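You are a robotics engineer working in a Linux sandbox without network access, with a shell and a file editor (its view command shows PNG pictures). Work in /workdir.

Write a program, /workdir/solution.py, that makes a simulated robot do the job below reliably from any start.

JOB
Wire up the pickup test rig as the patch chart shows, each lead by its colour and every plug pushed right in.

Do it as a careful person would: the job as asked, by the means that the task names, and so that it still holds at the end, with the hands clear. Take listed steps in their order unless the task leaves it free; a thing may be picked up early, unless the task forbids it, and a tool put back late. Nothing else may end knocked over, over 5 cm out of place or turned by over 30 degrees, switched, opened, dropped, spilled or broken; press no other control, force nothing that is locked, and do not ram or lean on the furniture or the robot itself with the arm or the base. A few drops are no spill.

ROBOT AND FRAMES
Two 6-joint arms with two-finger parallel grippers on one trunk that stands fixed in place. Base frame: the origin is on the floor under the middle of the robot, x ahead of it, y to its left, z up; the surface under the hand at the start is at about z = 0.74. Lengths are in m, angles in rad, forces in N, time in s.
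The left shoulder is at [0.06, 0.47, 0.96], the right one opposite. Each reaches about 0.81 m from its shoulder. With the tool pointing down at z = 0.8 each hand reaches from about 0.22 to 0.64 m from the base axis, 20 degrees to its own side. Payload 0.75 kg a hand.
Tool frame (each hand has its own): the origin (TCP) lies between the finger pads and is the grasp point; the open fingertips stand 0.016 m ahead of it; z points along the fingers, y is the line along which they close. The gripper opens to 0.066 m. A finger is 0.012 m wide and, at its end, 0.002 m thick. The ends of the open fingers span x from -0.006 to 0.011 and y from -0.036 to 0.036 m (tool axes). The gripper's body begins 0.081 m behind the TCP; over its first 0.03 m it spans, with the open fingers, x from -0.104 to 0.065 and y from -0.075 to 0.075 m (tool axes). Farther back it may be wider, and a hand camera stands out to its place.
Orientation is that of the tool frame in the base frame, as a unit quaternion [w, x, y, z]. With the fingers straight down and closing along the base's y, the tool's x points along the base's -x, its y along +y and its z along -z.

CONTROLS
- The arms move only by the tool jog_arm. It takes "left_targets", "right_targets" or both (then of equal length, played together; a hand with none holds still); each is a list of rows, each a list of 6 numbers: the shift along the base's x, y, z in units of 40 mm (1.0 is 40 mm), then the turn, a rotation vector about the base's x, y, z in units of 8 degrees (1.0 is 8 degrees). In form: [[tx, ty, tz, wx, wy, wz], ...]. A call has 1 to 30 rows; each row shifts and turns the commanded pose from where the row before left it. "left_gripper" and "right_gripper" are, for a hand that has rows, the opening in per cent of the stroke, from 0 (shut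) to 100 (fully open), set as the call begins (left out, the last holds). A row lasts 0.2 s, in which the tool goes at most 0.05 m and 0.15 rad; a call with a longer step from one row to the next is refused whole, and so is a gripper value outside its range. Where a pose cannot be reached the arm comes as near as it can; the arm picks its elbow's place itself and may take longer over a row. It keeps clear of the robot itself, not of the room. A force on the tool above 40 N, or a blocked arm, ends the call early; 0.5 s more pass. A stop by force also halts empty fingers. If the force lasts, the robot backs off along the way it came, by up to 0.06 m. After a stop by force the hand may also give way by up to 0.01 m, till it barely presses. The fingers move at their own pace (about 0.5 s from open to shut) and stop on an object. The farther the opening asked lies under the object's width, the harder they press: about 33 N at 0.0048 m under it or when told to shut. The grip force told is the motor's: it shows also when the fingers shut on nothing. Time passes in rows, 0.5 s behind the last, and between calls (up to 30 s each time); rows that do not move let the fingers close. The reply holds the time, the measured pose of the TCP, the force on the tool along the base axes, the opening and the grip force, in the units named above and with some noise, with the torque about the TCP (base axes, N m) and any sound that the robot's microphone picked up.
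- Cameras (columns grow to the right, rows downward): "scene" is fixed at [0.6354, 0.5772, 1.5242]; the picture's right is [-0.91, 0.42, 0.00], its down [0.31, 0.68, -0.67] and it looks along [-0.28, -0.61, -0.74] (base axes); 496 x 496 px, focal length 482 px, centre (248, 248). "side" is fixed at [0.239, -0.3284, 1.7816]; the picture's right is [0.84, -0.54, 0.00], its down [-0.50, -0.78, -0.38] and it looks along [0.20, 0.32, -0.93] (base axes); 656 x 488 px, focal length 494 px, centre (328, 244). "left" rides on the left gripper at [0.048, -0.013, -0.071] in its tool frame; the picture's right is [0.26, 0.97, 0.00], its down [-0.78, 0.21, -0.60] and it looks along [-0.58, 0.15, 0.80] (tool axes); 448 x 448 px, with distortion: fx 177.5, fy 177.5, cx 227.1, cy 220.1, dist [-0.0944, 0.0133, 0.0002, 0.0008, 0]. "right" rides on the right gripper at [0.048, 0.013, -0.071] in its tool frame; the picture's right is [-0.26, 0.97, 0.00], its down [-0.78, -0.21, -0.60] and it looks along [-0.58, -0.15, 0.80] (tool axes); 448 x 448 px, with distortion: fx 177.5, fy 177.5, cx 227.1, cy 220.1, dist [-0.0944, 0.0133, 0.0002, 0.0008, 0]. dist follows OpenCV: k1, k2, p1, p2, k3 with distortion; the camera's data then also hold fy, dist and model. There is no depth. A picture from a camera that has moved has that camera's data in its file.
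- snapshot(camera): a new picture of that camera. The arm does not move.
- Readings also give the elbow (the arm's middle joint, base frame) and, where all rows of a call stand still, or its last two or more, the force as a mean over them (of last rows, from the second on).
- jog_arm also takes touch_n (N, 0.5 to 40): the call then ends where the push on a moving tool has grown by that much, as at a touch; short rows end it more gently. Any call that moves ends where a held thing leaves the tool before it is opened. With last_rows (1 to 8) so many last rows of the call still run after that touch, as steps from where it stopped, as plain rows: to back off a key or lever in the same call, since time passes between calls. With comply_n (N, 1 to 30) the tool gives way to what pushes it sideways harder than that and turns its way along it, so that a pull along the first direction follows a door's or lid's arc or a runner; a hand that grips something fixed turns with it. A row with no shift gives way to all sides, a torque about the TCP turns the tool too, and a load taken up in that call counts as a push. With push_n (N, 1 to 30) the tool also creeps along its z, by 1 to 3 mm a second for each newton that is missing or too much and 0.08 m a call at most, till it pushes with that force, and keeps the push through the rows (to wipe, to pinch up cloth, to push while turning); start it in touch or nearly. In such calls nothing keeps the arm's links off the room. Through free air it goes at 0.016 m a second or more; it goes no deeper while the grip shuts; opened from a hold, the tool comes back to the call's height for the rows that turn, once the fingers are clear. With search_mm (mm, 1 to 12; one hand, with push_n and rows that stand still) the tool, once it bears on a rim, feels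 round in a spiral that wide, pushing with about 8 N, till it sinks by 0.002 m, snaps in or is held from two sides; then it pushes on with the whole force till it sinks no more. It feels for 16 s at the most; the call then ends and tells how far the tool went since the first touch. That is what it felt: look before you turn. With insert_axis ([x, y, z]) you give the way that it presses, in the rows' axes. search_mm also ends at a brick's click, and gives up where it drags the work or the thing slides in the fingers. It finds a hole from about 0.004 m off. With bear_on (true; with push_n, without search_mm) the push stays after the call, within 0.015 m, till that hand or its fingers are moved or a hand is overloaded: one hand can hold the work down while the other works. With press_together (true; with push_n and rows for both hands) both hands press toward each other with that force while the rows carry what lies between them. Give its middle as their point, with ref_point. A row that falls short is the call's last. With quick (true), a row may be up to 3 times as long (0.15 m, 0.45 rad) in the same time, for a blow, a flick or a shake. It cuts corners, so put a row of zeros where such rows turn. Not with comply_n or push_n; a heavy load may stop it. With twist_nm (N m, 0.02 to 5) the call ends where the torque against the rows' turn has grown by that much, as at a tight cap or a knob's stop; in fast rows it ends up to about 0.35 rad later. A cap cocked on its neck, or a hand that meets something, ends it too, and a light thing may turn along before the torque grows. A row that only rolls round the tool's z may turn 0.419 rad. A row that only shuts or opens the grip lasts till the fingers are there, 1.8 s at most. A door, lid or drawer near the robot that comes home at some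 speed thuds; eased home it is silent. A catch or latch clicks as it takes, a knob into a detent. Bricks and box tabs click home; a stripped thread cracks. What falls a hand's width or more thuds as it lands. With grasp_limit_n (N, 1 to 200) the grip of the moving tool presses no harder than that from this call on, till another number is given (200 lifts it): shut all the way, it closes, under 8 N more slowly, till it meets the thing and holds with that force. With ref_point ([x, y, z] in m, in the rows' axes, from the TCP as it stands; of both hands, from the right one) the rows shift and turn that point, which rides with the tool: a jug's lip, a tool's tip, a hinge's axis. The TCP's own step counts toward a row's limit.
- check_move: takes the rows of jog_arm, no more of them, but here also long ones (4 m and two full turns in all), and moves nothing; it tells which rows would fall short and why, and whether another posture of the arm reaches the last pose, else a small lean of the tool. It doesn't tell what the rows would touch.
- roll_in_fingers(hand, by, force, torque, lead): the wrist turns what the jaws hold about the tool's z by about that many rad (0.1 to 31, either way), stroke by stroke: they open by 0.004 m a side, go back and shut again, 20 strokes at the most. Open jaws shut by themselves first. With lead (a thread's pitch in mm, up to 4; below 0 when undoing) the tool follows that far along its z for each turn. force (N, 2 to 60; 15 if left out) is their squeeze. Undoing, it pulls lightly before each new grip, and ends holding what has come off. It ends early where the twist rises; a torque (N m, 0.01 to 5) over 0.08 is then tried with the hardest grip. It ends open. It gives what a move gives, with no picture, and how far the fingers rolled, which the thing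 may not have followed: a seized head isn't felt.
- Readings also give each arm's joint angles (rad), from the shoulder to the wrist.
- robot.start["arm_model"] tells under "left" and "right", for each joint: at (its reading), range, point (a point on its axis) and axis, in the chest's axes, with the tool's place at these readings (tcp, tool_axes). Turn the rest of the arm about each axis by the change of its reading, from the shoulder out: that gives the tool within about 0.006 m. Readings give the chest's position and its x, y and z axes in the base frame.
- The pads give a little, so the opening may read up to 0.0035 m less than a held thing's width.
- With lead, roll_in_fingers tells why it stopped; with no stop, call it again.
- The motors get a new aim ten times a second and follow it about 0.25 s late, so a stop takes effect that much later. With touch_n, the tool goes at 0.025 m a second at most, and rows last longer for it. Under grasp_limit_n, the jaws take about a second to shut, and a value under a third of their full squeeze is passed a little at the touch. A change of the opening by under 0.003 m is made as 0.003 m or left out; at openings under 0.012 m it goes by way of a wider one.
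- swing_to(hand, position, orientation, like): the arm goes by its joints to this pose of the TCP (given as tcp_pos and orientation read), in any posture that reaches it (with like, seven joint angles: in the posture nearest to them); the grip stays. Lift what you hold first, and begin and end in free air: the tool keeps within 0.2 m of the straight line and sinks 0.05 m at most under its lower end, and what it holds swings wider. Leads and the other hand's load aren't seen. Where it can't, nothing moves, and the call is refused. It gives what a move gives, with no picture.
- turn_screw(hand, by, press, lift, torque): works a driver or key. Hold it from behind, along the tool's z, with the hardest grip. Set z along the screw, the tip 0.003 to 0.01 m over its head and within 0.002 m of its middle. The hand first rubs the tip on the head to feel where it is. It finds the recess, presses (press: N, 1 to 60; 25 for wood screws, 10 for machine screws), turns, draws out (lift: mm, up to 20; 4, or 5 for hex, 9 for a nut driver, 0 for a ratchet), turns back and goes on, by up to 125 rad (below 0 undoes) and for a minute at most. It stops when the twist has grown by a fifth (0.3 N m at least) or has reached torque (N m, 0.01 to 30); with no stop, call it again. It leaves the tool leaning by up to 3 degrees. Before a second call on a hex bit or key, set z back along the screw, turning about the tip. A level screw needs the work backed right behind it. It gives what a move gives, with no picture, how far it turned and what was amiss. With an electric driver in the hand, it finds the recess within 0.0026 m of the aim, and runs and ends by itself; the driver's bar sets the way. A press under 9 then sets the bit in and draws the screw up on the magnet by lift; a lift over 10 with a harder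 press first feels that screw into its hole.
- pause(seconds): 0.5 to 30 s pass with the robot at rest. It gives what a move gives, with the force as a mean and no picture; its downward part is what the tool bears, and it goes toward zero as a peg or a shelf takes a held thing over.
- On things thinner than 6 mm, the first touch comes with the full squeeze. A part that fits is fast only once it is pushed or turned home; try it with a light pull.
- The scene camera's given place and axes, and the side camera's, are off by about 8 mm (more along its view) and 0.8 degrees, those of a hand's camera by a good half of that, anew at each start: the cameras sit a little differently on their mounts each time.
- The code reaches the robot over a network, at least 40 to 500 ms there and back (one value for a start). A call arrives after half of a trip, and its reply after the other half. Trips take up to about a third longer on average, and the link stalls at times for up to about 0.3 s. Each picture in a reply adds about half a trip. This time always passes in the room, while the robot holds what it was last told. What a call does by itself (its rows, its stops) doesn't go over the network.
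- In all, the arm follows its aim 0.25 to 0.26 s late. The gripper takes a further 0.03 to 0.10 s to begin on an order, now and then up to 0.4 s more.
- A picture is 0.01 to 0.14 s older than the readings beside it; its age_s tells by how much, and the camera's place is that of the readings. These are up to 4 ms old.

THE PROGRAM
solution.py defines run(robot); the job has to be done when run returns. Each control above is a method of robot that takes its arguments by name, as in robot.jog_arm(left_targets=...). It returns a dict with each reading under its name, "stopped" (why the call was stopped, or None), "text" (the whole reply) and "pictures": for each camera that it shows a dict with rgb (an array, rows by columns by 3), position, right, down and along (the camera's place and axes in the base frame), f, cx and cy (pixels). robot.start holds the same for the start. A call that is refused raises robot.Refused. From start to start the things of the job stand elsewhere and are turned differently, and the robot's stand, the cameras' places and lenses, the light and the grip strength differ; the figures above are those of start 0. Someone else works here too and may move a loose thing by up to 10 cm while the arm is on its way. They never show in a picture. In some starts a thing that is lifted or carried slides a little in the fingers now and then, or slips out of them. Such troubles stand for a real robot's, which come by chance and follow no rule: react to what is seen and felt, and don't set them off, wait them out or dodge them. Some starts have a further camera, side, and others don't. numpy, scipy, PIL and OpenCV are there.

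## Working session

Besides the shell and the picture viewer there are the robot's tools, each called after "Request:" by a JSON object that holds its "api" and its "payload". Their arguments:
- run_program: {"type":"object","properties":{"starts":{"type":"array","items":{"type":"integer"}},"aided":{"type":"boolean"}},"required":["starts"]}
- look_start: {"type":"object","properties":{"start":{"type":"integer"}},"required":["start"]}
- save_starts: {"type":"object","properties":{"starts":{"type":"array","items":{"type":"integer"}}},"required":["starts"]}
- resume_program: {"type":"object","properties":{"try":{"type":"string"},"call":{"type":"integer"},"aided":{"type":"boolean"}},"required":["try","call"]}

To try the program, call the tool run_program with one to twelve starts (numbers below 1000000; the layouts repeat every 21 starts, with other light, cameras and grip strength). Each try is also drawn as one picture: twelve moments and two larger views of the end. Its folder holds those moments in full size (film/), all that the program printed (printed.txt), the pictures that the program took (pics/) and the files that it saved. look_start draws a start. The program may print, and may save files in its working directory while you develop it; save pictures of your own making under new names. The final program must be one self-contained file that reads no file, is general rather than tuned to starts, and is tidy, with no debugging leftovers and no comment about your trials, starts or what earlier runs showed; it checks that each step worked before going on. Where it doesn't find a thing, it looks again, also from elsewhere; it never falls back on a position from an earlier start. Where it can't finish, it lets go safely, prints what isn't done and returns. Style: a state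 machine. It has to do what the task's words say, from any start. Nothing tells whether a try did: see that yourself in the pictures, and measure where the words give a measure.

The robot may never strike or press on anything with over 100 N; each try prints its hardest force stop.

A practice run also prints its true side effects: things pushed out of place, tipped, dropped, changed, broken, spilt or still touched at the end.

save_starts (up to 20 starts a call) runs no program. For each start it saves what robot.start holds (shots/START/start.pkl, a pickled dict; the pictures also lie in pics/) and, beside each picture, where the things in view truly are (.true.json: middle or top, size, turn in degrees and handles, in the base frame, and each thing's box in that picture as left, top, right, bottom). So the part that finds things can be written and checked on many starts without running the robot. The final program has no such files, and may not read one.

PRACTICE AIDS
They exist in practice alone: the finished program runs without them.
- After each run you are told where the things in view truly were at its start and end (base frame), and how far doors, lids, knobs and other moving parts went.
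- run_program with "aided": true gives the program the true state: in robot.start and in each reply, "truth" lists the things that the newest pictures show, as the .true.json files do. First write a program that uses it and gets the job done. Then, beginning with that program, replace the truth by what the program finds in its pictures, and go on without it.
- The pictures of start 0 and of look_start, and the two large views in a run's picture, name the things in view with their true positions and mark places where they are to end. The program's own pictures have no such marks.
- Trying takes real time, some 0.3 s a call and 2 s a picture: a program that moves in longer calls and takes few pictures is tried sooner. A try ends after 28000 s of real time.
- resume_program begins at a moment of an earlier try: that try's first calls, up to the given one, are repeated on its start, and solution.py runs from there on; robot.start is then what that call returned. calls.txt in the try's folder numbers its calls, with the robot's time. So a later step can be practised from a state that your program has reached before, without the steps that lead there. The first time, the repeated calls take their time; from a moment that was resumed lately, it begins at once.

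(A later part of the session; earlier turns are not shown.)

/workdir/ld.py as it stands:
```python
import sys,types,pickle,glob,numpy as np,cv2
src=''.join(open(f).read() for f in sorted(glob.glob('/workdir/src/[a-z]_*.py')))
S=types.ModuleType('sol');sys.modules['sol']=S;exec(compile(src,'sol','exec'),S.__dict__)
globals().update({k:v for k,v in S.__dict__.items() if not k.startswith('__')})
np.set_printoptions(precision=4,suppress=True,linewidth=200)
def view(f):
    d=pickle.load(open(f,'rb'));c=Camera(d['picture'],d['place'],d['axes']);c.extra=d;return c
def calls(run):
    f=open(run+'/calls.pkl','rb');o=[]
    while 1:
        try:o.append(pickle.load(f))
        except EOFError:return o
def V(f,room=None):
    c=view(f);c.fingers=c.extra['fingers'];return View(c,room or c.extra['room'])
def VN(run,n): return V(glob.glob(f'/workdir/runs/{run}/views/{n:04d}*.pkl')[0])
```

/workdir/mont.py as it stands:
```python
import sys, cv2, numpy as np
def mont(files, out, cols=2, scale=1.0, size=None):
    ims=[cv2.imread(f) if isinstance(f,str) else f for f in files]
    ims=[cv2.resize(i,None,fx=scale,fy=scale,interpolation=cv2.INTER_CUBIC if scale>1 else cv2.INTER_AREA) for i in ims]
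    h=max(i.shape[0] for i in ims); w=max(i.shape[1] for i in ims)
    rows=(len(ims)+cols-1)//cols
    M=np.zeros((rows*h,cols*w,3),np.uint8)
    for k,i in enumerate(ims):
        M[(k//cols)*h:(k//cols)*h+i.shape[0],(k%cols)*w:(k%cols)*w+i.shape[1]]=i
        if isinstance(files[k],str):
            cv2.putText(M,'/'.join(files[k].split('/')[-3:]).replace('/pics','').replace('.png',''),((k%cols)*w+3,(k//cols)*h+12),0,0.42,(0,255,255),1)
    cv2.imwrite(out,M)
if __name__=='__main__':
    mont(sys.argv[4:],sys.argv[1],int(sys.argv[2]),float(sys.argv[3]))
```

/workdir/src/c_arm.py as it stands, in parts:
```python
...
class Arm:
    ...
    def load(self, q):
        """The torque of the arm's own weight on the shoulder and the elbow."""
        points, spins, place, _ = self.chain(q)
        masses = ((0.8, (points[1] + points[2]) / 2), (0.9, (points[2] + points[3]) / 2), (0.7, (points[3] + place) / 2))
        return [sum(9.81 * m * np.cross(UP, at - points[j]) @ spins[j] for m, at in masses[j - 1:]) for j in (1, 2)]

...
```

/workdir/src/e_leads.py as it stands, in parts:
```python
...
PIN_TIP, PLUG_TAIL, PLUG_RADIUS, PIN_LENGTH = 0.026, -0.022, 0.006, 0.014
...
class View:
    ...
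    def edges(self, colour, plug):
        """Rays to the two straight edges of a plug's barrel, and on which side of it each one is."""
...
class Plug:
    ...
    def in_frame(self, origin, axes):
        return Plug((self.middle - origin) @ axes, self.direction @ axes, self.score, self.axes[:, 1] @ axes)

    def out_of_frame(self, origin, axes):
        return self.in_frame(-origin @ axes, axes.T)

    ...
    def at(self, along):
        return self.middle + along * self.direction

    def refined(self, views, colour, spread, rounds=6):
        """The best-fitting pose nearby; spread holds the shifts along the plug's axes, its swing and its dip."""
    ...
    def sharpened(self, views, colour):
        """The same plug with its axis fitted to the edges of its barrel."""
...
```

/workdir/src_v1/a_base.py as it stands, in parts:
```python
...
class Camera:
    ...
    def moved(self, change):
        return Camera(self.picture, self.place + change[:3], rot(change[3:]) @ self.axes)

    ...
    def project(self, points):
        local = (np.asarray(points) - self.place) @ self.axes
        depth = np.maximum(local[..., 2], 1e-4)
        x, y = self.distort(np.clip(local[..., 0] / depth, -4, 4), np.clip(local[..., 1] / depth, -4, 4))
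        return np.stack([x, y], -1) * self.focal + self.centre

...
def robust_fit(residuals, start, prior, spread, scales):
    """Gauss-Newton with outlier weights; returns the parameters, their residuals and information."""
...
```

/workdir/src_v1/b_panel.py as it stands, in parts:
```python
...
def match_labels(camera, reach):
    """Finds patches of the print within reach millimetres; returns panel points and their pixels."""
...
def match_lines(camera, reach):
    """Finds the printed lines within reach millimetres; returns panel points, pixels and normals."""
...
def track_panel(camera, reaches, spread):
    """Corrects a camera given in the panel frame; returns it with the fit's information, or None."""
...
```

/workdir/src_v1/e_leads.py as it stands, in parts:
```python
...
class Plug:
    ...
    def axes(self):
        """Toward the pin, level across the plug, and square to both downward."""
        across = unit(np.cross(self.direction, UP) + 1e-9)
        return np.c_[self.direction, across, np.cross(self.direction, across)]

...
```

```bash
cd /workdir; for s in 0 1 4 5 8 9; do echo "## $s"; grep -E 'SEATED|PINERR|SETBACK|LIMIT|Error|== choose|camrot' runs/024_start$s/log.txt | cut -c1-130 | head -14; done; python mont.py t.png 4 0.8 $(ls runs/024_start0/views/*scene*.png | head -4) $(ls runs/024_start4/views/*scene*.png | head -4) $(ls runs/024_start1/views/*scene*.png | head -4)
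```

```text
## 0
[46] == choose None None left t 104.1 real 84 cpu 6 10:29:52
[64] camrot [ 0.02 -0.05  0.02]
[71] PINERR left [-1.5  0.3  0. ] learnt [0. 0. 0.] pecks 1
[84] SEATED NECK True -1.3 0.83
[85] == choose red NECK left t 169.1 real 166 cpu 8 10:31:14
[97] SETBACK red found no way to take the plug
[99] == choose red SWITCH 1 left t 199.9 real 195 cpu 10 10:31:44
[103] SETBACK red found no way to take the plug
[105] == choose red SWITCH 1 left t 215.0 real 207 cpu 11 10:31:55
[109] SETBACK red found no way to take the plug
[111] == choose red SWITCH 1 left t 227.9 real 217 cpu 13 10:32:05
[115] SETBACK red found no way to take the plug
[117] == choose red SWITCH 1 left t 240.7 real 228 cpu 13 10:32:17
[121] SETBACK red found no way to take the plug
## 1
[46] == choose None None left t 95.8 real 78 cpu 6 10:29:46
[66] camrot [-0.03  0.07 -0.09]
[78] PINERR left [1.6 0.1 0. ] learnt [0. 0. 0.] pecks 2
[90] SEATED NECK True -1.0 0.86
[91] == choose red NECK left t 165.9 real 169 cpu 8 10:31:17
[119] SETBACK red did not find the plug
[121] == choose red SWITCH 1 left t 212.9 real 216 cpu 12 10:32:04
[143] SETBACK red did not find the plug
[145] == choose red SWITCH 1 left t 240.4 real 244 cpu 13 10:32:32
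[167] SETBACK red did not find the plug
[169] == choose red SWITCH 1 left t 268.1 real 273 cpu 15 10:33:01
[191] SETBACK red did not find the plug
[193] == choose red SWITCH 1 left t 295.8 real 305 cpu 17 10:33:33
[217] SETBACK red did not find the plug
## 4
[46] == choose None None left t 97.2 real 83 cpu 7 10:29:50
[77] camrot [-0.04  0.1  -0.18]
[82] PINERR left [ 0.4 -0.2  0. ] learnt [0. 0. 0.] pecks 1
[92] SEATED NECK True -1.2 0.85
[93] == choose red NECK left t 180.2 real 177 cpu 9 10:31:24
[105] SETBACK red found no way to take the plug
[107] == choose red SWITCH 1 left t 208.2 real 203 cpu 11 10:31:50
[124] SETBACK red stopped in row 3 (left hand): the force on the tool passed its limit at 40 N (the readings are from after the st
[127] == choose red SWITCH 1 left t 246.9 real 253 cpu 14 10:32:40
[143] SETBACK red stopped in row 2 (left hand): the force on the tool passed its limit at 40 N (the readings are from after the st
[146] == choose red SWITCH 1 left t 282.3 real 291 cpu 16 10:33:18
[216] SETBACK red the pin did not find the socket
[219] == choose red SWITCH 1 left t 408.8 real 546 cpu 20 10:37:33
[275] REAL TIME LIMIT
## 5
[44] == choose None None left t 105.2 real 81 cpu 6 10:30:05
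[64] camrot [-0.   -0.06 -0.04]
[70] PINERR left [-0.8  0.5  0. ] learnt [0. 0. 0.] pecks 1
[85] SEATED NECK True -0.6 0.74
[86] == choose red NECK left t 181.1 real 175 cpu 7 10:31:39
[90] SETBACK red found no way to take the plug
[92] == choose red SWITCH 1 left t 196.1 real 187 cpu 9 10:31:50
[96] SETBACK red found no way to take the plug
[98] == choose red SWITCH 1 left t 212.7 real 200 cpu 10 10:32:04
[102] SETBACK red found no way to take the plug
[104] == choose red SWITCH 1 left t 230.6 real 214 cpu 11 10:32:18
[108] SETBACK red found no way to take the plug
[110] == choose red SWITCH 1 left t 248.3 real 228 cpu 12 10:32:32
[114] SETBACK red found no way to take the plug
## 8
[46] == choose None None left t 94.7 real 79 cpu 7 10:30:04
[84] PINERR left [-1.4 -0.6  0. ] learnt [0. 0. 0.] pecks 3
[99] SEATED NECK True -1.0 0.95
[100] == choose red NECK left t 178.8 real 199 cpu 8 10:32:04
[110] SETBACK red found no way to take the plug
[112] == choose red SWITCH 1 left t 204.6 real 223 cpu 11 10:32:27
[116] SETBACK red found no way to take the plug
[118] == choose red SWITCH 1 left t 220.2 real 236 cpu 12 10:32:40
[122] SETBACK red found no way to take the plug
[124] == choose red SWITCH 1 left t 229.6 real 245 cpu 13 10:32:49
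[128] SETBACK red found no way to take the plug
[130] == choose red SWITCH 1 left t 239.0 real 254 cpu 14 10:32:58
[134] SETBACK red found no way to take the plug
## 9
[42] == choose None None left t 94.7 real 78 cpu 6 10:29:46
[67] PINERR left [-0.7  2.9  0. ] learnt [0. 0. 0.] pecks 1
[81] SETBACK red stopped in row 1 (left hand): the force on the tool passed its limit at 40 N (the readings are from after the sto
[83] == choose red NECK left t 170.6 real 165 cpu 7 10:31:13
[87] SETBACK red found no way to take the plug
[89] == choose red NECK left t 182.7 real 180 cpu 9 10:31:28
[93] SETBACK red found no way to take the plug
[95] == choose red NECK left t 193.0 real 192 cpu 11 10:31:40
[99] SETBACK red found no way to take the plug
[101] == choose red NECK left t 203.1 real 205 cpu 13 10:31:53
[105] SETBACK red found no way to take the plug
```

View /workdir/t.png

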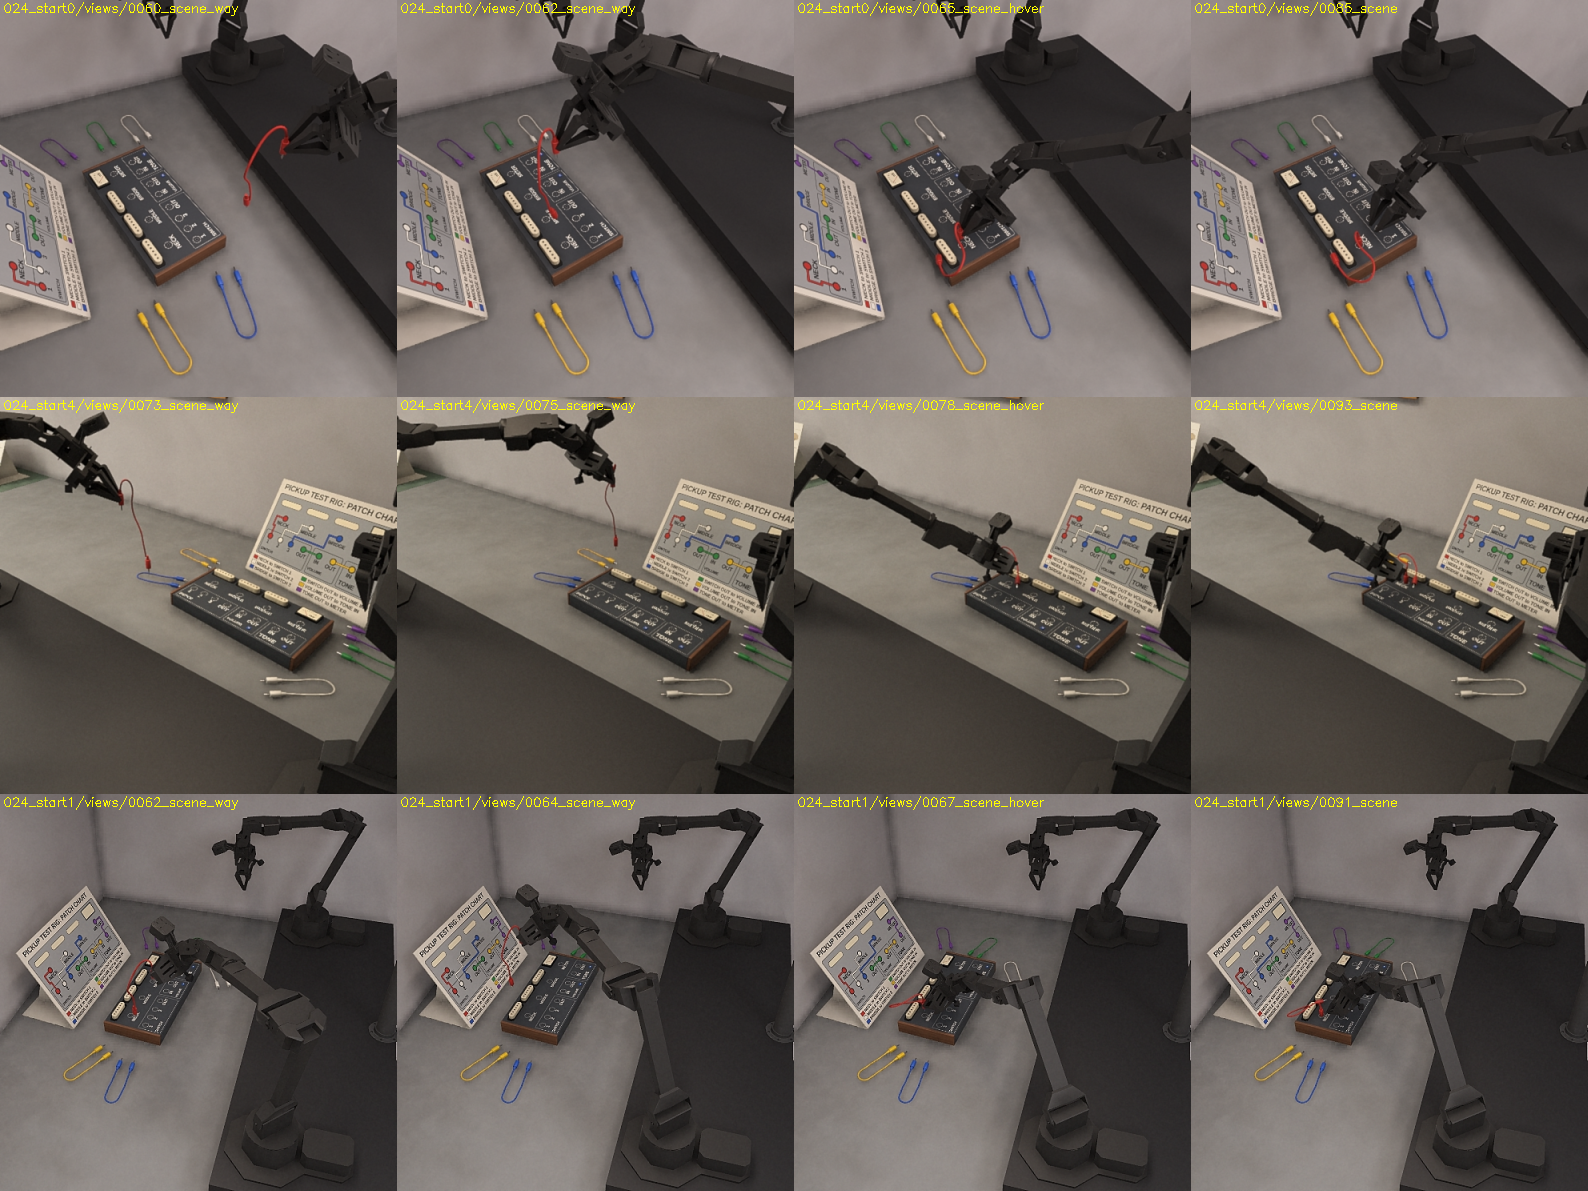

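```bash
cd /workdir && grep -E 'push|peck|hole|held|way |measure <' runs/024_start9/log.txt | cut -c1-150 | head -24; echo; sed -n '/SEATED NECK/,$p' runs/024_start4/log.txt | grep -E 'push|peck|hole|held|way |measure <|plan [0-9]|SETB|width|plugs' | cut -c1-170 | head -64; sed -n '/SEATED NECK/,$p' runs/024_start1/log.txt | grep -E 'guess|plugs' | head -8 | cut -c1-200
```

```text
[48] measure <[-173.5  218.1  -36.3] yaw -121 dip 0.6 s 0.94> <[-173.6  218.1  -35.9] yaw -120 dip 0.4 s 0.94> shift [ 1.1 -1.2 -0.1] base [np.float64
[53] held [ 1.1 -0.  14.4] 42.0 0.78 shift [-1.1  0.   0. ]
[54] way 0.05 yaw -8 [ 0.85  0.86  1.2  -0.98  0.64  1.42]
[60] hole False [0. 0. 0.] plug 0.0 [0.4 0.1 0. ] 0.0108
[64] peck [0. 0. 0.] 2 miss [ 0.6 -0.4 -0.2] at [ 0.8  1.4 -0.8]
[65] push 4 0 at [ 0.9  2.8 -1.4] rot [-0.  -0.1  0.8] [1.3, 1.7, 4.2] 0
[66] push 6 0 at [ 1.1  3.  -1.9] rot [0.  0.  0.5] [4.4, -5.3, 4.5] 0
[67] push 8 0 at [-0.7  2.9 -5.3] rot [-0.2  0.5  0.2] [3.9, -4.4, 6.8] 0
[67] PINERR left [-0.7  2.9  0. ] learnt [0. 0. 0.] pecks 1
[67] == push red NECK left t 144.6 real 129 cpu 7 10:30:37
[68] push 7 0 at [-0.5  2.8 -6.9] rot [-0.1 -0.1  0. ] [6.7, -8.6, 7.9] 0
[69] push 7.5 0 at [-0.5  3.  -7.1] rot [-0.1 -0.3  0. ] [8.4, -9.1, 9.0] 0
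[70] push 11.0 0 at [-0.7  3.2 -7.1] rot [-0.  -0.2 -0.1] [4.4, -1.1, 13.2] 0
[71] push 14.5 0 at [-1.1  3.5 -7.3] rot [-0.1  0.   0.1] [10.7, -7.3, 14.8] 0
[72] push 18.0 0 at [-1.4  3.7 -7.4] rot [-0.5  0.2  0.1] [10.6, -7.8, 17.1] 0
[73] push 18.0 2 at [-3.9  3.6 -8.9] rot [-0.5  2.8  0.3] [2.6, 1.2, 17.4] 0
[74] push 18.5 2 at [-3.6  3.2 -9. ] rot [-0.6  2.7  0.4] [-4.7, 5.3, 22.0] 0
[75] push 18.5 -2 at [ -1.3   3.2 -10.7] rot [ 0.1 -1.8  0.2] [4.8, -6.0, 19.0] 0
[76] push 19.0 -2 at [ -1.2   3.4 -10.7] rot [ 0.1 -2.   0.2] [5.5, -7.2, 20.5] 0
[77] push 19.0 4 at [ -4.    3.3 -13. ] rot [ 0.1  4.2 -0.1] [-3.6, 4.8, 18.9] 0
[78] push 19.5 4 at [ -4.2   3.5 -16.7] rot [ 0.3  4.5 -0.1] [-8.8, 6.6, 22.1] 1
[79] push 20.5 4 at [ -4.    3.2 -16.6] rot [ 0.2  4.5 -0.1] [-15.5, 12.2, 26.6] 1
[80] push 6.5 4 at [ -1.5   1.8 -17.3] rot [0.9 3.7 0.1] [-24.0, 17.6, 16.9] 1
[87] SETBACK red found no way to take the plug

[97] plugs [] []
[101] plugs ['<[ 32.2 178.9  76.2] yaw -67 dip -4.1 s 0.53>'] []
[105] plugs ['<[ 39.3 121.3  34.3] yaw -146 dip 26.8 s 0.73>'] ['<[ 39.3 121.1  34.3] yaw -148 dip 26.4 s 0.73>']
[105] SETBACK red found no way to take the plug
[111] plugs ['<[ 26.2 140.   14.8] yaw 146 dip 88.3 s 0.91>'] ['<[ 26.4 140.1  14.8] yaw -145 dip 89.7 s 0.91>']
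[111] plan 52 1.46 <[ 26.4 140.1  14.8] yaw -145 dip 89.7 s 0.91> left tilt 42 z [ 0.0632 -0.7417 -0.6678] rest None
[116] measure <[ 26.4 139.3  10.7] yaw 3 dip 74.9 s 0.91> <[ 26.6 139.3  10.8] yaw 6 dip 77.9 s 0.91> shift [4.  0.1 0.8] base [np.float64(0.63)]
[121] width 0.012 32.9 passes 2 miss [0.4 0.8 0.1]
[122] held [ 1.6 -0.  14.7] 41.6 0.81 shift [ 0.5 -0.3  0. ]
[123] way 0.18 yaw 22 [ 0.99  0.76  1.4  -1.03  0.98  1.88]
[124] SETBACK red stopped in row 3 (left hand): the force on the tool passed its limit at 40 N (the readings are from after the stop); the commanded pose is now the measu
[131] plugs ['<[26.8 99.5 11.2] yaw -152 dip 6.7 s 0.91>', '<[ 16.4 143.3  14.2] yaw -124 dip 87.8 s 0.93>'] ['<[27.1 99.2 10. ] yaw -152 dip 11.4 s 0.91>', '<[ 16.6 143.
[131] plan 23 2.0 <[ 16.6 143.8  14.1] yaw -135 dip 89.1 s 0.93> left tilt 42 z [ 0.733   0.0503 -0.6784] rest None
[135] measure <[ 16.1 144.8  11.7] yaw -91 dip 79.1 s 0.93> <[ 16.  143.5  11.9] yaw -87 dip 86.1 s 0.93> shift [ 2.3 -0.2 -0.6] base [np.float64(0.65)]
[140] width 0.0109 32.5 passes 2 miss [-0.3 -0.3 -0.4]
[141] held [ 1.2 -0.  13.8] 42.1 0.89 shift [ 0.2 -0.   0. ]
[142] way 0.33 yaw 0 [ 0.92  0.63  1.68 -1.29  0.59  1.85]
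[143] SETBACK red stopped in row 2 (left hand): the force on the tool passed its limit at 40 N (the readings are from after the stop); the commanded pose is now the measu
[150] plugs ['<[ -2.4 150.5  14. ] yaw 146 dip 88.8 s 0.88>', '<[ 16.8 119.2  35.3] yaw 18 dip 4.2 s 0.56>', '<[ 11.7 106.6   8.5] yaw -147 dip 9.7 s 0.80>'] ['<[ -2.7 15
[150] plan 70 1.37 <[ -2.7 150.3  14. ] yaw -149 dip 88.6 s 0.88> left tilt 42 z [ 0.054  -0.7467 -0.663 ] rest None
[154] measure <[ -2.  149.7  14.1] yaw -173 dip 89.3 s 0.90> <[ -2.1 149.5  14.1] yaw -161 dip 89.0 s 0.90> shift [-0.2  0.5  0.9] base [np.float64(0.66)]
[159] width 0.0109 32.9 passes 2 miss [ 0.2  1.  -0.3]
[160] held [ 1.7  0.  13.9] 41.9 0.91 shift [ 1.3 -0.4 -0. ]
[161] way 0.48 yaw -68 [ 0.52  0.61  1.7   1.32  0.56 -1.85]
[163] hole False [0. 0. 0.] plug 0.71 [3.7 0.4 0. ] 0.0109
[168] peck [0. 0. 0.] 3 miss [-0.6  0.7  0.3] at [ 0.8 -0.4 -1.2]
[169] push 4 0 at [ 0.9 -0.3 -1.4] rot [ 0.1 -0.2 -0.2] [-0.8, 0.9, 6.0] 1
[170] push 6 0 at [ 1.  -0.3 -1.4] rot [ 0.2 -0.  -0.4] [-3.6, 2.0, 8.8] 1
[172] peck [ 1.7 -0.   0. ] 4 miss [ 0.  -0.1  1. ] at [ 2.1  0.3 -1.2]
[173] push 4 0 at [ 1.9  0.3 -1.2] rot [ 0.2 -0.1 -0.5] [-2.3, -0.2, 4.5] 1
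[176] peck [-1.7  0.   0. ] 6 miss [0.1 0.2 0.1] at [-1.1 -0.1 -1.4]
[177] push 4 0 at [-1.1 -0.  -1.5] rot [ 0.4 -0.1 -0.6] [-3.7, 1.2, 7.7] 1
[179] peck [0.6 1.5 0. ] 7 miss [ 0.4 -0.5 -0.1] at [ 0.5  2.4 -1.4]
[180] push 4 0 at [ 0.4  2.4 -1.5] rot [-0.2 -0.1 -0.1] [-4.5, 1.3, 6.7] 1
[183] peck [-0.6 -1.5  0. ] 9 miss [-0.1  0.1 -0.1] at [ 0.7 -1.6 -1.5]
[184] push 4 0 at [ 0.5 -1.5 -1.5] rot [ 0.1 -0.  -0.4] [-3.0, 0.2, 5.6] 1
[187] peck [3.4 0.  0. ] 11 miss [-0.3 -0.1  0.6] at [ 4.  -0.4 -1.6]
[188] push 4 0 at [ 4.2 -0.2 -1.5] rot [ 0.2  0.1 -0.6] [-9.5, 4.1, 8.5] 1
[190] peck [-3.4 -0.   0. ] 12 miss [-0.1 -0.5 -0.2] at [-2.7 -0.2 -1.6]
[191] push 4 0 at [-2.6 -0.1 -1.7] rot [-0.2  0.  -0.4] [-7.7, 3.9, 8.2] 1
[195] peck [-1.4  1.5  0. ] 15 miss [-0.2  0.1 -0.1] at [-0.9  2.3 -1.8]
[196] push 4 0 at [-0.9  2.3 -1.8] rot [-0.2  0.1 -0.2] [-5.1, 2.8, 7.5] 1
[199] peck [ 1.4 -1.5  0. ] 17 miss [ 0.6  0.8 -0.5] at [ 1.7 -1.8 -1.7]
[200] push 4 0 at [ 1.8 -1.6 -1.8] rot [ 0.2 -0.  -0.6] [-8.4, 4.2, 8.9] 1
[203] peck [2.6 1.5 0. ] 19 miss [ 0.2 -0.1 -0.1] at [ 2.6  1.7 -1.6]
[204] push 4 0 at [ 2.7  1.9 -1.8] rot [ 0.1  0.2 -0.8] [-8.8, 5.1, 8.5] 1
[206] peck [-2.6 -1.5  0. ] 20 miss [-0.2 -0.1 -0. ] at [-2.  -1.8 -1.8]
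[207] push 4 0 at [-1.8 -1.6 -1.9] rot [-0.2  0.1 -0.5] [-11.0, 6.7, 9.8] 1
[211] peck [ 5.1 -0.   0. ] 23 miss [-0.5  0.4 -0.3] at [ 6.2 -0.1 -1.8]
[212] push 4 0 at [ 6.3  0.1 -1.9] rot [-0.1  0.  -0.4] [-11.5, 6.5, 8.7] 1
[215] peck [-5.1  0.   0. ] 25 miss [0.4 0.4 0.2] at [-4.3 -0.6 -1.8]
[216] push 4 0 at [-4.2 -0.4 -1.8] rot [ 0.1  0.1 -0.8] [-9.5, 5.2, 8.5] 1
[216] SETBACK red the pin did not find the socket
[223] plugs ['<[-19.4 151.9   8.3] yaw 169 dip 13.1 s 0.94>', '<[  6.9 108.9   9.9] yaw -113 dip 12.0 s 0.92>'] ['<[-19.5 152.4   9. ] yaw 167 dip 11.5 s 0.94>', '<[  7.3
[223] plan 2 3.83 <[  7.3 109.    9. ] yaw -114 dip 12.0 s 0.92> left tilt 27 z [ 0.2427 -0.4677 -0.8499] rest None
[228] measure <[  6.2 108.5   9.3] yaw -114 dip 13.6 s 0.92> <[  6.4 108.6   8.6] yaw -114 dip 11.6 s 0.92> shift [ 0.8  0.7 -0.2] base [np.float64(0.37)]
[232] width 0.0109 32.9 passes 1 miss [-0.2  3.3  0.9]
[233] held [ 1.   0.  12.7] 27.0 0.91 shift [-0.3  0.3  0. ]
[234] way 0.17 yaw -15 [ 0.88  0.63  1.91 -2.3   0.62  2.64]
[236] hole False [0. 0. 0.] plug 0.0 [ 0.4  0.1 -0. ] 0.0108
[240] peck [0. 0. 0.] 2 miss [-0.4 -0.4 -0.1] at [0.6 0.7 0.2]
[241] push 4 0 at [ 1.   0.6 -0.1] rot [ 0.6 -0.4  0.2] [-5.6, 5.3, 7.7] 1
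[243] peck [ 1.7 -0.   0. ] 3 miss [ 0.9 -0.6  0.3] at [ 2.3 -0.5 -0. ]
[244] push 4 0 at [ 2.5 -0.5 -0.3] rot [ 0.7 -0.5  0.1] [-2.4, 1.7, 7.7] 1
[93] guesses ['<[166.  240.1 -36. ] yaw 56 dip 0.0 s 0.82>']
[95] plugs ['<[ 87.6 192.6  24.3] yaw -147 dip -30.4 s 0.69>', '<[ 94.3 199.2  25.3] yaw 42 dip 15.1 s 0.66>'] []
[97] guesses []
[99] guesses ['<[116.7 196.7 -36. ] yaw -127 dip 0.0 s 0.83>']
[101] plugs [] []
[103] guesses []
[105] guesses ['<[156.1 247.1 -36. ] yaw 57 dip 0.0 s 0.72>']
[107] plugs [] []
```

```bash
cd /workdir && python mont.py t.png 4 0.9 $(ls runs/024_start9/views/*{shut,red_hover}.png | head -2) $(ls runs/024_start1/views/*_red_wide.png | sed -n 2,3p) $(ls runs/024_start4/views/*{shut,red_hover}.png | sort | tail -6) runs/024_start8/views/*red_hover.png runs/024_start0/views/*red_seated.png
```

```text
(no output)
```

View /workdir/t.png

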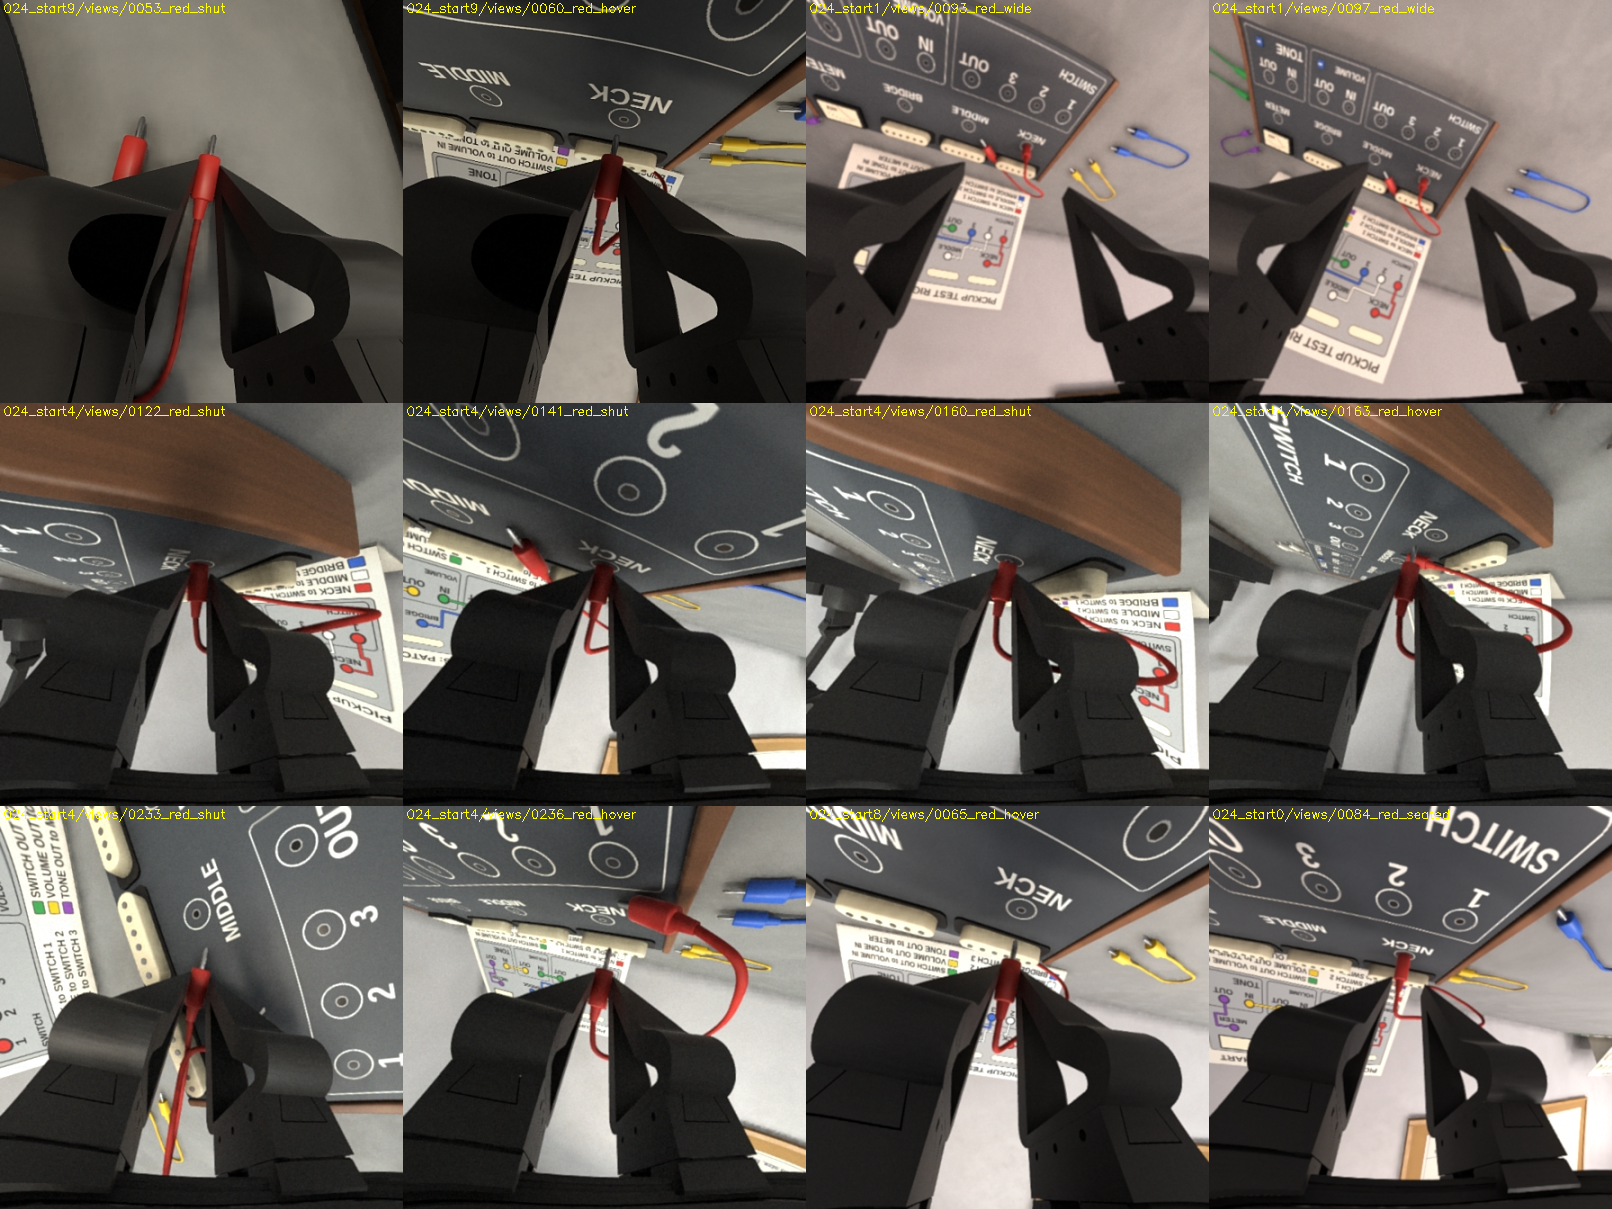

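```bash
cd /workdir && grep -A3 '\] cal ' runs/024_start9/log.txt | cut -c1-400; cat > t1.py <<'E'
from ld import *
for f in sorted(glob.glob('runs/02[34]_start*/views/*red_hover.pkl')):
    v=V(f);room=v.camera.extra['room'];cam=v.camera.in_frame(room.origin,room.axes)
    n=len(match_labels(cam,8)[0]);out=[]
    change=zero=np.zeros(6);spread=np.repeat((0.0015,0.006),3)
    for reach in (4,3,2,1.5):
        points,pixels,across=match_lines(cam.moved(change),reach)
        change,errors,info=robust_fit(lambda x:((cam.moved(x).project(points)-pixels)*across).sum(1),change,zero,spread,[reach/2,reach/3,reach/3])
        out.append((len(points),round(float((abs(errors)<.5).mean()),2)))
    print(f[5:30],'labels',n,out,np.round(change[:3]*1000,1),np.round(np.degrees(change[3:]),2),bool(track_panel(cam,(8,4),(0.0015,0.004))))
E
python t1.py
```

```text
[31] cal [ 0.5454 -0.0853  0.7803  0.0223] [(6, array([ 0.0321,  0.017 , -0.0244, -0.0177, -0.095 , -0.0473]), array([-0.0074,  0.0014,  0.0076,  0.009 ,  0.0097,  0.0009])), (8, array([-0.0539, -0.0028,  0.0077,  0.0499,  0.0288,  0.0793]), array([-0.0049, -0.0009,  0.0072, -0.0048, -0.0035,  0.0013]))]
[31] == read_chart None None right t 69.8 real 59 cpu 4 10:29:27
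[33] chart ({'red': ['SWITCH 1', 'NECK'], 'white': ['SWITCH 2', 'MIDDLE'], 'blue': ['SWITCH 3', 'BRIDGE'], 'green': ['SWITCH OUT', 'VOLUME IN'], 'yellow': ['VOLUME OUT', 'TONE IN'], 'purple': ['TONE OUT', 'METER']}, array([ 0.7846, -0.0349,  0.8806]), array([[ 0.4873,  0.1584, -0.8588],
       [-0.0768,  0.9874,  0.1386],
023_start0/views/0061_red labels 7 [(175, 0.99), (176, 1.0), (177, 1.0), (178, 0.99)] [0.2 0.5 0.1] [0.07 0.13 0.02] True
023_start0/views/0096_red labels 2 [(72, 1.0), (74, 1.0), (73, 1.0), (74, 1.0)] [-0.6 -1.  -0.6] [-0.03 -0.1  -0.03] False
023_start0/views/0163_red labels 3 [(74, 1.0), (76, 1.0), (76, 1.0), (76, 1.0)] [-0.5 -1.  -0.4] [-0.1  -0.03 -0.05] True
023_start1/views/0063_red labels 6 [(157, 0.92), (164, 1.0), (165, 1.0), (165, 1.0)] [-0.5  1.7 -0.6] [ 0.14 -0.05  0.12] True
023_start1/views/0138_red labels 14 [(189, 0.97), (194, 0.98), (195, 0.97), (195, 0.97)] [-0.   1.2  1.7] [ 0.11 -0.05  0.15] True
023_start4/views/0074_red labels 7 [(169, 0.94), (178, 1.0), (180, 1.0), (180, 1.0)] [ 0.1  1.4 -0.5] [ 0.15 -0.09  0.2 ] True
024_start0/views/0064_red labels 3 [(106, 1.0), (106, 1.0), (107, 0.98), (109, 0.98)] [0.2 0.3 0.2] [-0.02  0.06 -0.02] True
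024_start1/views/0066_red labels 3 [(98, 1.0), (102, 1.0), (103, 0.99), (103, 0.99)] [-0.7  1.2 -0.1] [ 0.04 -0.08  0.09] True
024_start4/views/0077_red labels 3 [(97, 0.99), (98, 0.98), (99, 0.97), (99, 0.97)] [-0.4  0.6 -0.2] [ 0.07 -0.1   0.2 ] True
024_start4/views/0163_red labels 1 [(28, 0.32), (26, 0.35), (16, 0.62), (15, 0.67)] [-0.2  0.3  0.4] [-0.26 -0.02 -0.12] False
024_start4/views/0236_red labels 0 [(35, 0.37), (35, 0.49), (32, 0.56), (30, 0.6)] [-0.3 -0.9 -0.4] [-0.17  0.07  0.1 ] False
024_start5/views/0064_red labels 3 [(101, 1.0), (102, 1.0), (102, 1.0), (103, 0.98)] [-0.   0.3 -0. ] [0.   0.07 0.04] True
024_start8/views/0065_red labels 2 [(71, 1.0), (72, 1.0), (72, 1.0), (73, 0.99)] [-0.3  0.6 -0.1] [ 0.23 -0.06  0.12] False
024_start9/views/0060_red labels 2 [(76, 0.92), (78, 1.0), (79, 1.0), (80, 1.0)] [-0.4 -1.6 -0.2] [-0.11  0.3  -0.01] False
```

```bash
cd /workdir && cat > t2.py <<'E'
from ld import *
import os
for f in sorted(glob.glob('runs/02[34]_start*/views/*red_hover.pkl')+glob.glob('runs/02[34]_start*/views/*red_shut.pkl')):
    v=V(f);room=v.camera.extra['room'];place,axes=v.camera.extra['pose']
    v.hidden[:]=False
    run=f.split('/views')[0];n=int(os.path.basename(f)[:4])
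    cks=sorted(int(os.path.basename(c)[:-4]) for c in glob.glob(run+'/ck/*.pkl'))
    c=[k for k in cks if k>=n-1 and pickle.load(open(f'{run}/ck/{k}.pkl','rb'))[2] in('aim','carry')]
    if not c: continue
    l,job,st=pickle.load(open(f'{run}/ck/{c[0]}.pkl','rb'))
    held=job.held
    p=held.out_of_frame(place,axes).refined([v],'red',(0.002,0.0005,0,0,0))
    s=p.sharpened([v],'red').sharpened([v],'red');sc=p.score
    p=p.in_frame(place,axes);s=s.in_frame(place,axes)
    print(f[5:-4],job.arm.name[0],round(sc,2),'ref',np.round((p.middle-held.middle)@held.axes*1000,1),'sharp',np.round((s.middle-held.middle)@held.axes*1000,2),'tilt',np.round(np.degrees(s.direction@held.axes[:,1:]),1),'tip y',round(s.at(PIN_TIP)[1]*1000,1),len(v.edges('red',s.out_of_frame(place,axes))[1]))
E
python t2.py; grep PINERR runs/02[34]_start*/log.txt | cut -c1-90
```

```text
023_start0/views/0057_red_shut l 0.83 ref [-0.  -0.3  0. ] sharp [-0.    0.18 -0.04] tilt [0.2 2.2] tip y 0.3 28
023_start0/views/0061_red_hover l 0.87 ref [-0.2 -0.2  0. ] sharp [-0.2  -0.26  0.07] tilt [0.1 0.6] tip y -0.2 28
023_start0/views/0093_red_shut r 0.87 ref [-0.  -0.9  0. ] sharp [-0.02 -0.76  0.02] tilt [-0.9  0.7] tip y -1.2 28
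023_start0/views/0096_red_hover r 0.91 ref [ 0.8 -0.1 -0. ] sharp [ 0.82 -0.08 -0.05] tilt [-2.5  3.5] tip y -1.2 28
023_start0/views/0160_red_shut r 0.92 ref [ 0.  -0.7 -0. ] sharp [ 0.   -0.7  -0.04] tilt [ 0.5 -0.1] tip y -0.5 21
023_start0/views/0163_red_hover r 0.89 ref [ 1.  -0.3 -0. ] sharp [ 0.99 -0.33 -0.24] tilt [-0.3  0.9] tip y -0.5 28
023_start1/views/0058_red_shut l 0.82 ref [-0.   0.1 -0. ] sharp [-0.01  0.59  0.07] tilt [-0.5 -2.6] tip y 0.4 28
023_start1/views/0063_red_hover l 0.77 ref [0.7 0.2 0. ] sharp [0.65 0.55 0.14] tilt [-0.6 -2.2] tip y 0.3 27
023_start1/views/0135_red_shut l 0.81 ref [-0.   0.4 -0. ] sharp [-0.01  0.4   0.26] tilt [-0.5 -1.1] tip y 0.2 28
023_start1/views/0138_red_hover l 0.66 ref [-0.9 -0.1 -0. ] sharp [-0.94 -0.11  0.32] tilt [-0.4  0.6] tip y -0.3 20
023_start4/views/0070_red_shut l 0.87 ref [-0.   0.3 -0. ] sharp [-0.02  0.55  0.03] tilt [-0.1  2.8] tip y 0.5 28
023_start4/views/0074_red_hover l 0.91 ref [ 0.7  0.3 -0. ] sharp [ 0.72 -0.04  0.06] tilt [-0.6  1.5] tip y -0.3 28
024_start0/views/0057_red_shut l 0.84 ref [-0.  -0.6 -0. ] sharp [-0.01 -0.06  0.01] tilt [1.3 2.7] tip y 0.5 28
024_start0/views/0064_red_hover l 0.84 ref [ 1.4 -0.  -0. ] sharp [ 1.42 -0.1   0.14] tilt [ 0.2 -2.2] tip y 0.0 26
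024_start1/views/0059_red_shut l 0.82 ref [ 0.   0.2 -0. ] sharp [0.   0.57 0.07] tilt [-0.6  1.5] tip y 0.3 28
024_start1/views/0066_red_hover l 0.83 ref [ 0.6  0.5 -0. ] sharp [0.59 0.64 0.13] tilt [-0.8 -2.6] tip y 0.3 28
024_start4/views/0070_red_shut l 0.87 ref [-0.   0.4  0. ] sharp [-0.01  0.57  0.04] tilt [-0.3  1.6] tip y 0.4 28
024_start4/views/0077_red_hover l 0.81 ref [0.4 0.6 0. ] sharp [0.4  0.44 0.06] tilt [-1.2 -0.1] tip y -0.1 28
024_start4/views/0122_red_shut l 0.78 ref [-0.1  0.2  0. ] sharp [-0.07 -0.54 -0.1 ] tilt [-5.1  2.8] tip y -2.9 25
024_start4/views/0141_red_shut l 0.85 ref [0.2 0.1 0. ] sharp [ 0.18  0.17 -0.01] tilt [ 2.1 -3.6] tip y 1.1 26
024_start4/views/0160_red_shut l 0.91 ref [ 0.  -0.5 -0. ] sharp [ 0.05 -0.32 -0.07] tilt [ 1.6 -0.4] tip y 0.4 28
024_start4/views/0163_red_hover l 0.8 ref [2.6 0.  0. ] sharp [ 2.58  0.04 -0.  ] tilt [1.  3.6] tip y 0.5 26
024_start4/views/0233_red_shut l 0.91 ref [0.  0.3 0. ] sharp [0.   0.34 0.07] tilt [0.9 3. ] tip y 0.8 28
024_start4/views/0236_red_hover l 0.88 ref [ 0. -0. -0.] sharp [ 0.04 -0.09  0.13] tilt [-0.1  2. ] tip y -0.1 28
024_start5/views/0057_red_shut l 0.87 ref [-0.   0.5 -0. ] sharp [-0.01  0.54  0.05] tilt [0.2 3.8] tip y 0.6 28
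024_start5/views/0064_red_hover l 0.86 ref [ 0.5 -0.   0. ] sharp [ 0.48 -0.12  0.05] tilt [1.2 5.3] tip y 0.4 28
024_start8/views/0058_red_shut l 0.8 ref [-0.  -0.7  0. ] sharp [-0.01 -0.37  0.01] tilt [0.5 2.3] tip y -0.1 28
024_start8/views/0065_red_hover l 0.87 ref [-0.2  0.1  0. ] sharp [-0.16  0.08  0.08] tilt [-1.  -4.1] tip y -0.4 28
024_start9/views/0053_red_shut l 0.78 ref [0. 0. 0.] sharp [0.01 0.42 0.01] tilt [-0.2  1. ] tip y 0.3 28
024_start9/views/0060_red_hover l 0.85 ref [ 2.7 -0.1  0. ] sharp [ 2.73  0.07 -0.03] tilt [0.1 1.4] tip y 0.1 28
runs/023_start0/log.txt:[65] PINERR left [1.4 0.2 0. ] learnt [0. 0. 0.]
runs/023_start1/log.txt:[66] PINERR left [ 0.5 -0.7  0. ] learnt [0. 0. 0.]
runs/023_start4/log.txt:[80] PINERR left [0.6 0.1 0. ] learnt [0. 0. 0.]
runs/024_start0/log.txt:[71] PINERR left [-1.5  0.3  0. ] learnt [0. 0. 0.] pecks 1
runs/024_start1/log.txt:[78] PINERR left [1.6 0.1 0. ] learnt [0. 0. 0.] pecks 2
runs/024_start4/log.txt:[82] PINERR left [ 0.4 -0.2  0. ] learnt [0. 0. 0.] pecks 1
runs/024_start5/log.txt:[70] PINERR left [-0.8  0.5  0. ] learnt [0. 0. 0.] pecks 1
runs/024_start8/log.txt:[84] PINERR left [-1.4 -0.6  0. ] learnt [0. 0. 0.] pecks 3
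runs/024_start9/log.txt:[67] PINERR left [-0.7  2.9  0. ] learnt [0. 0. 0.] pecks 1
```

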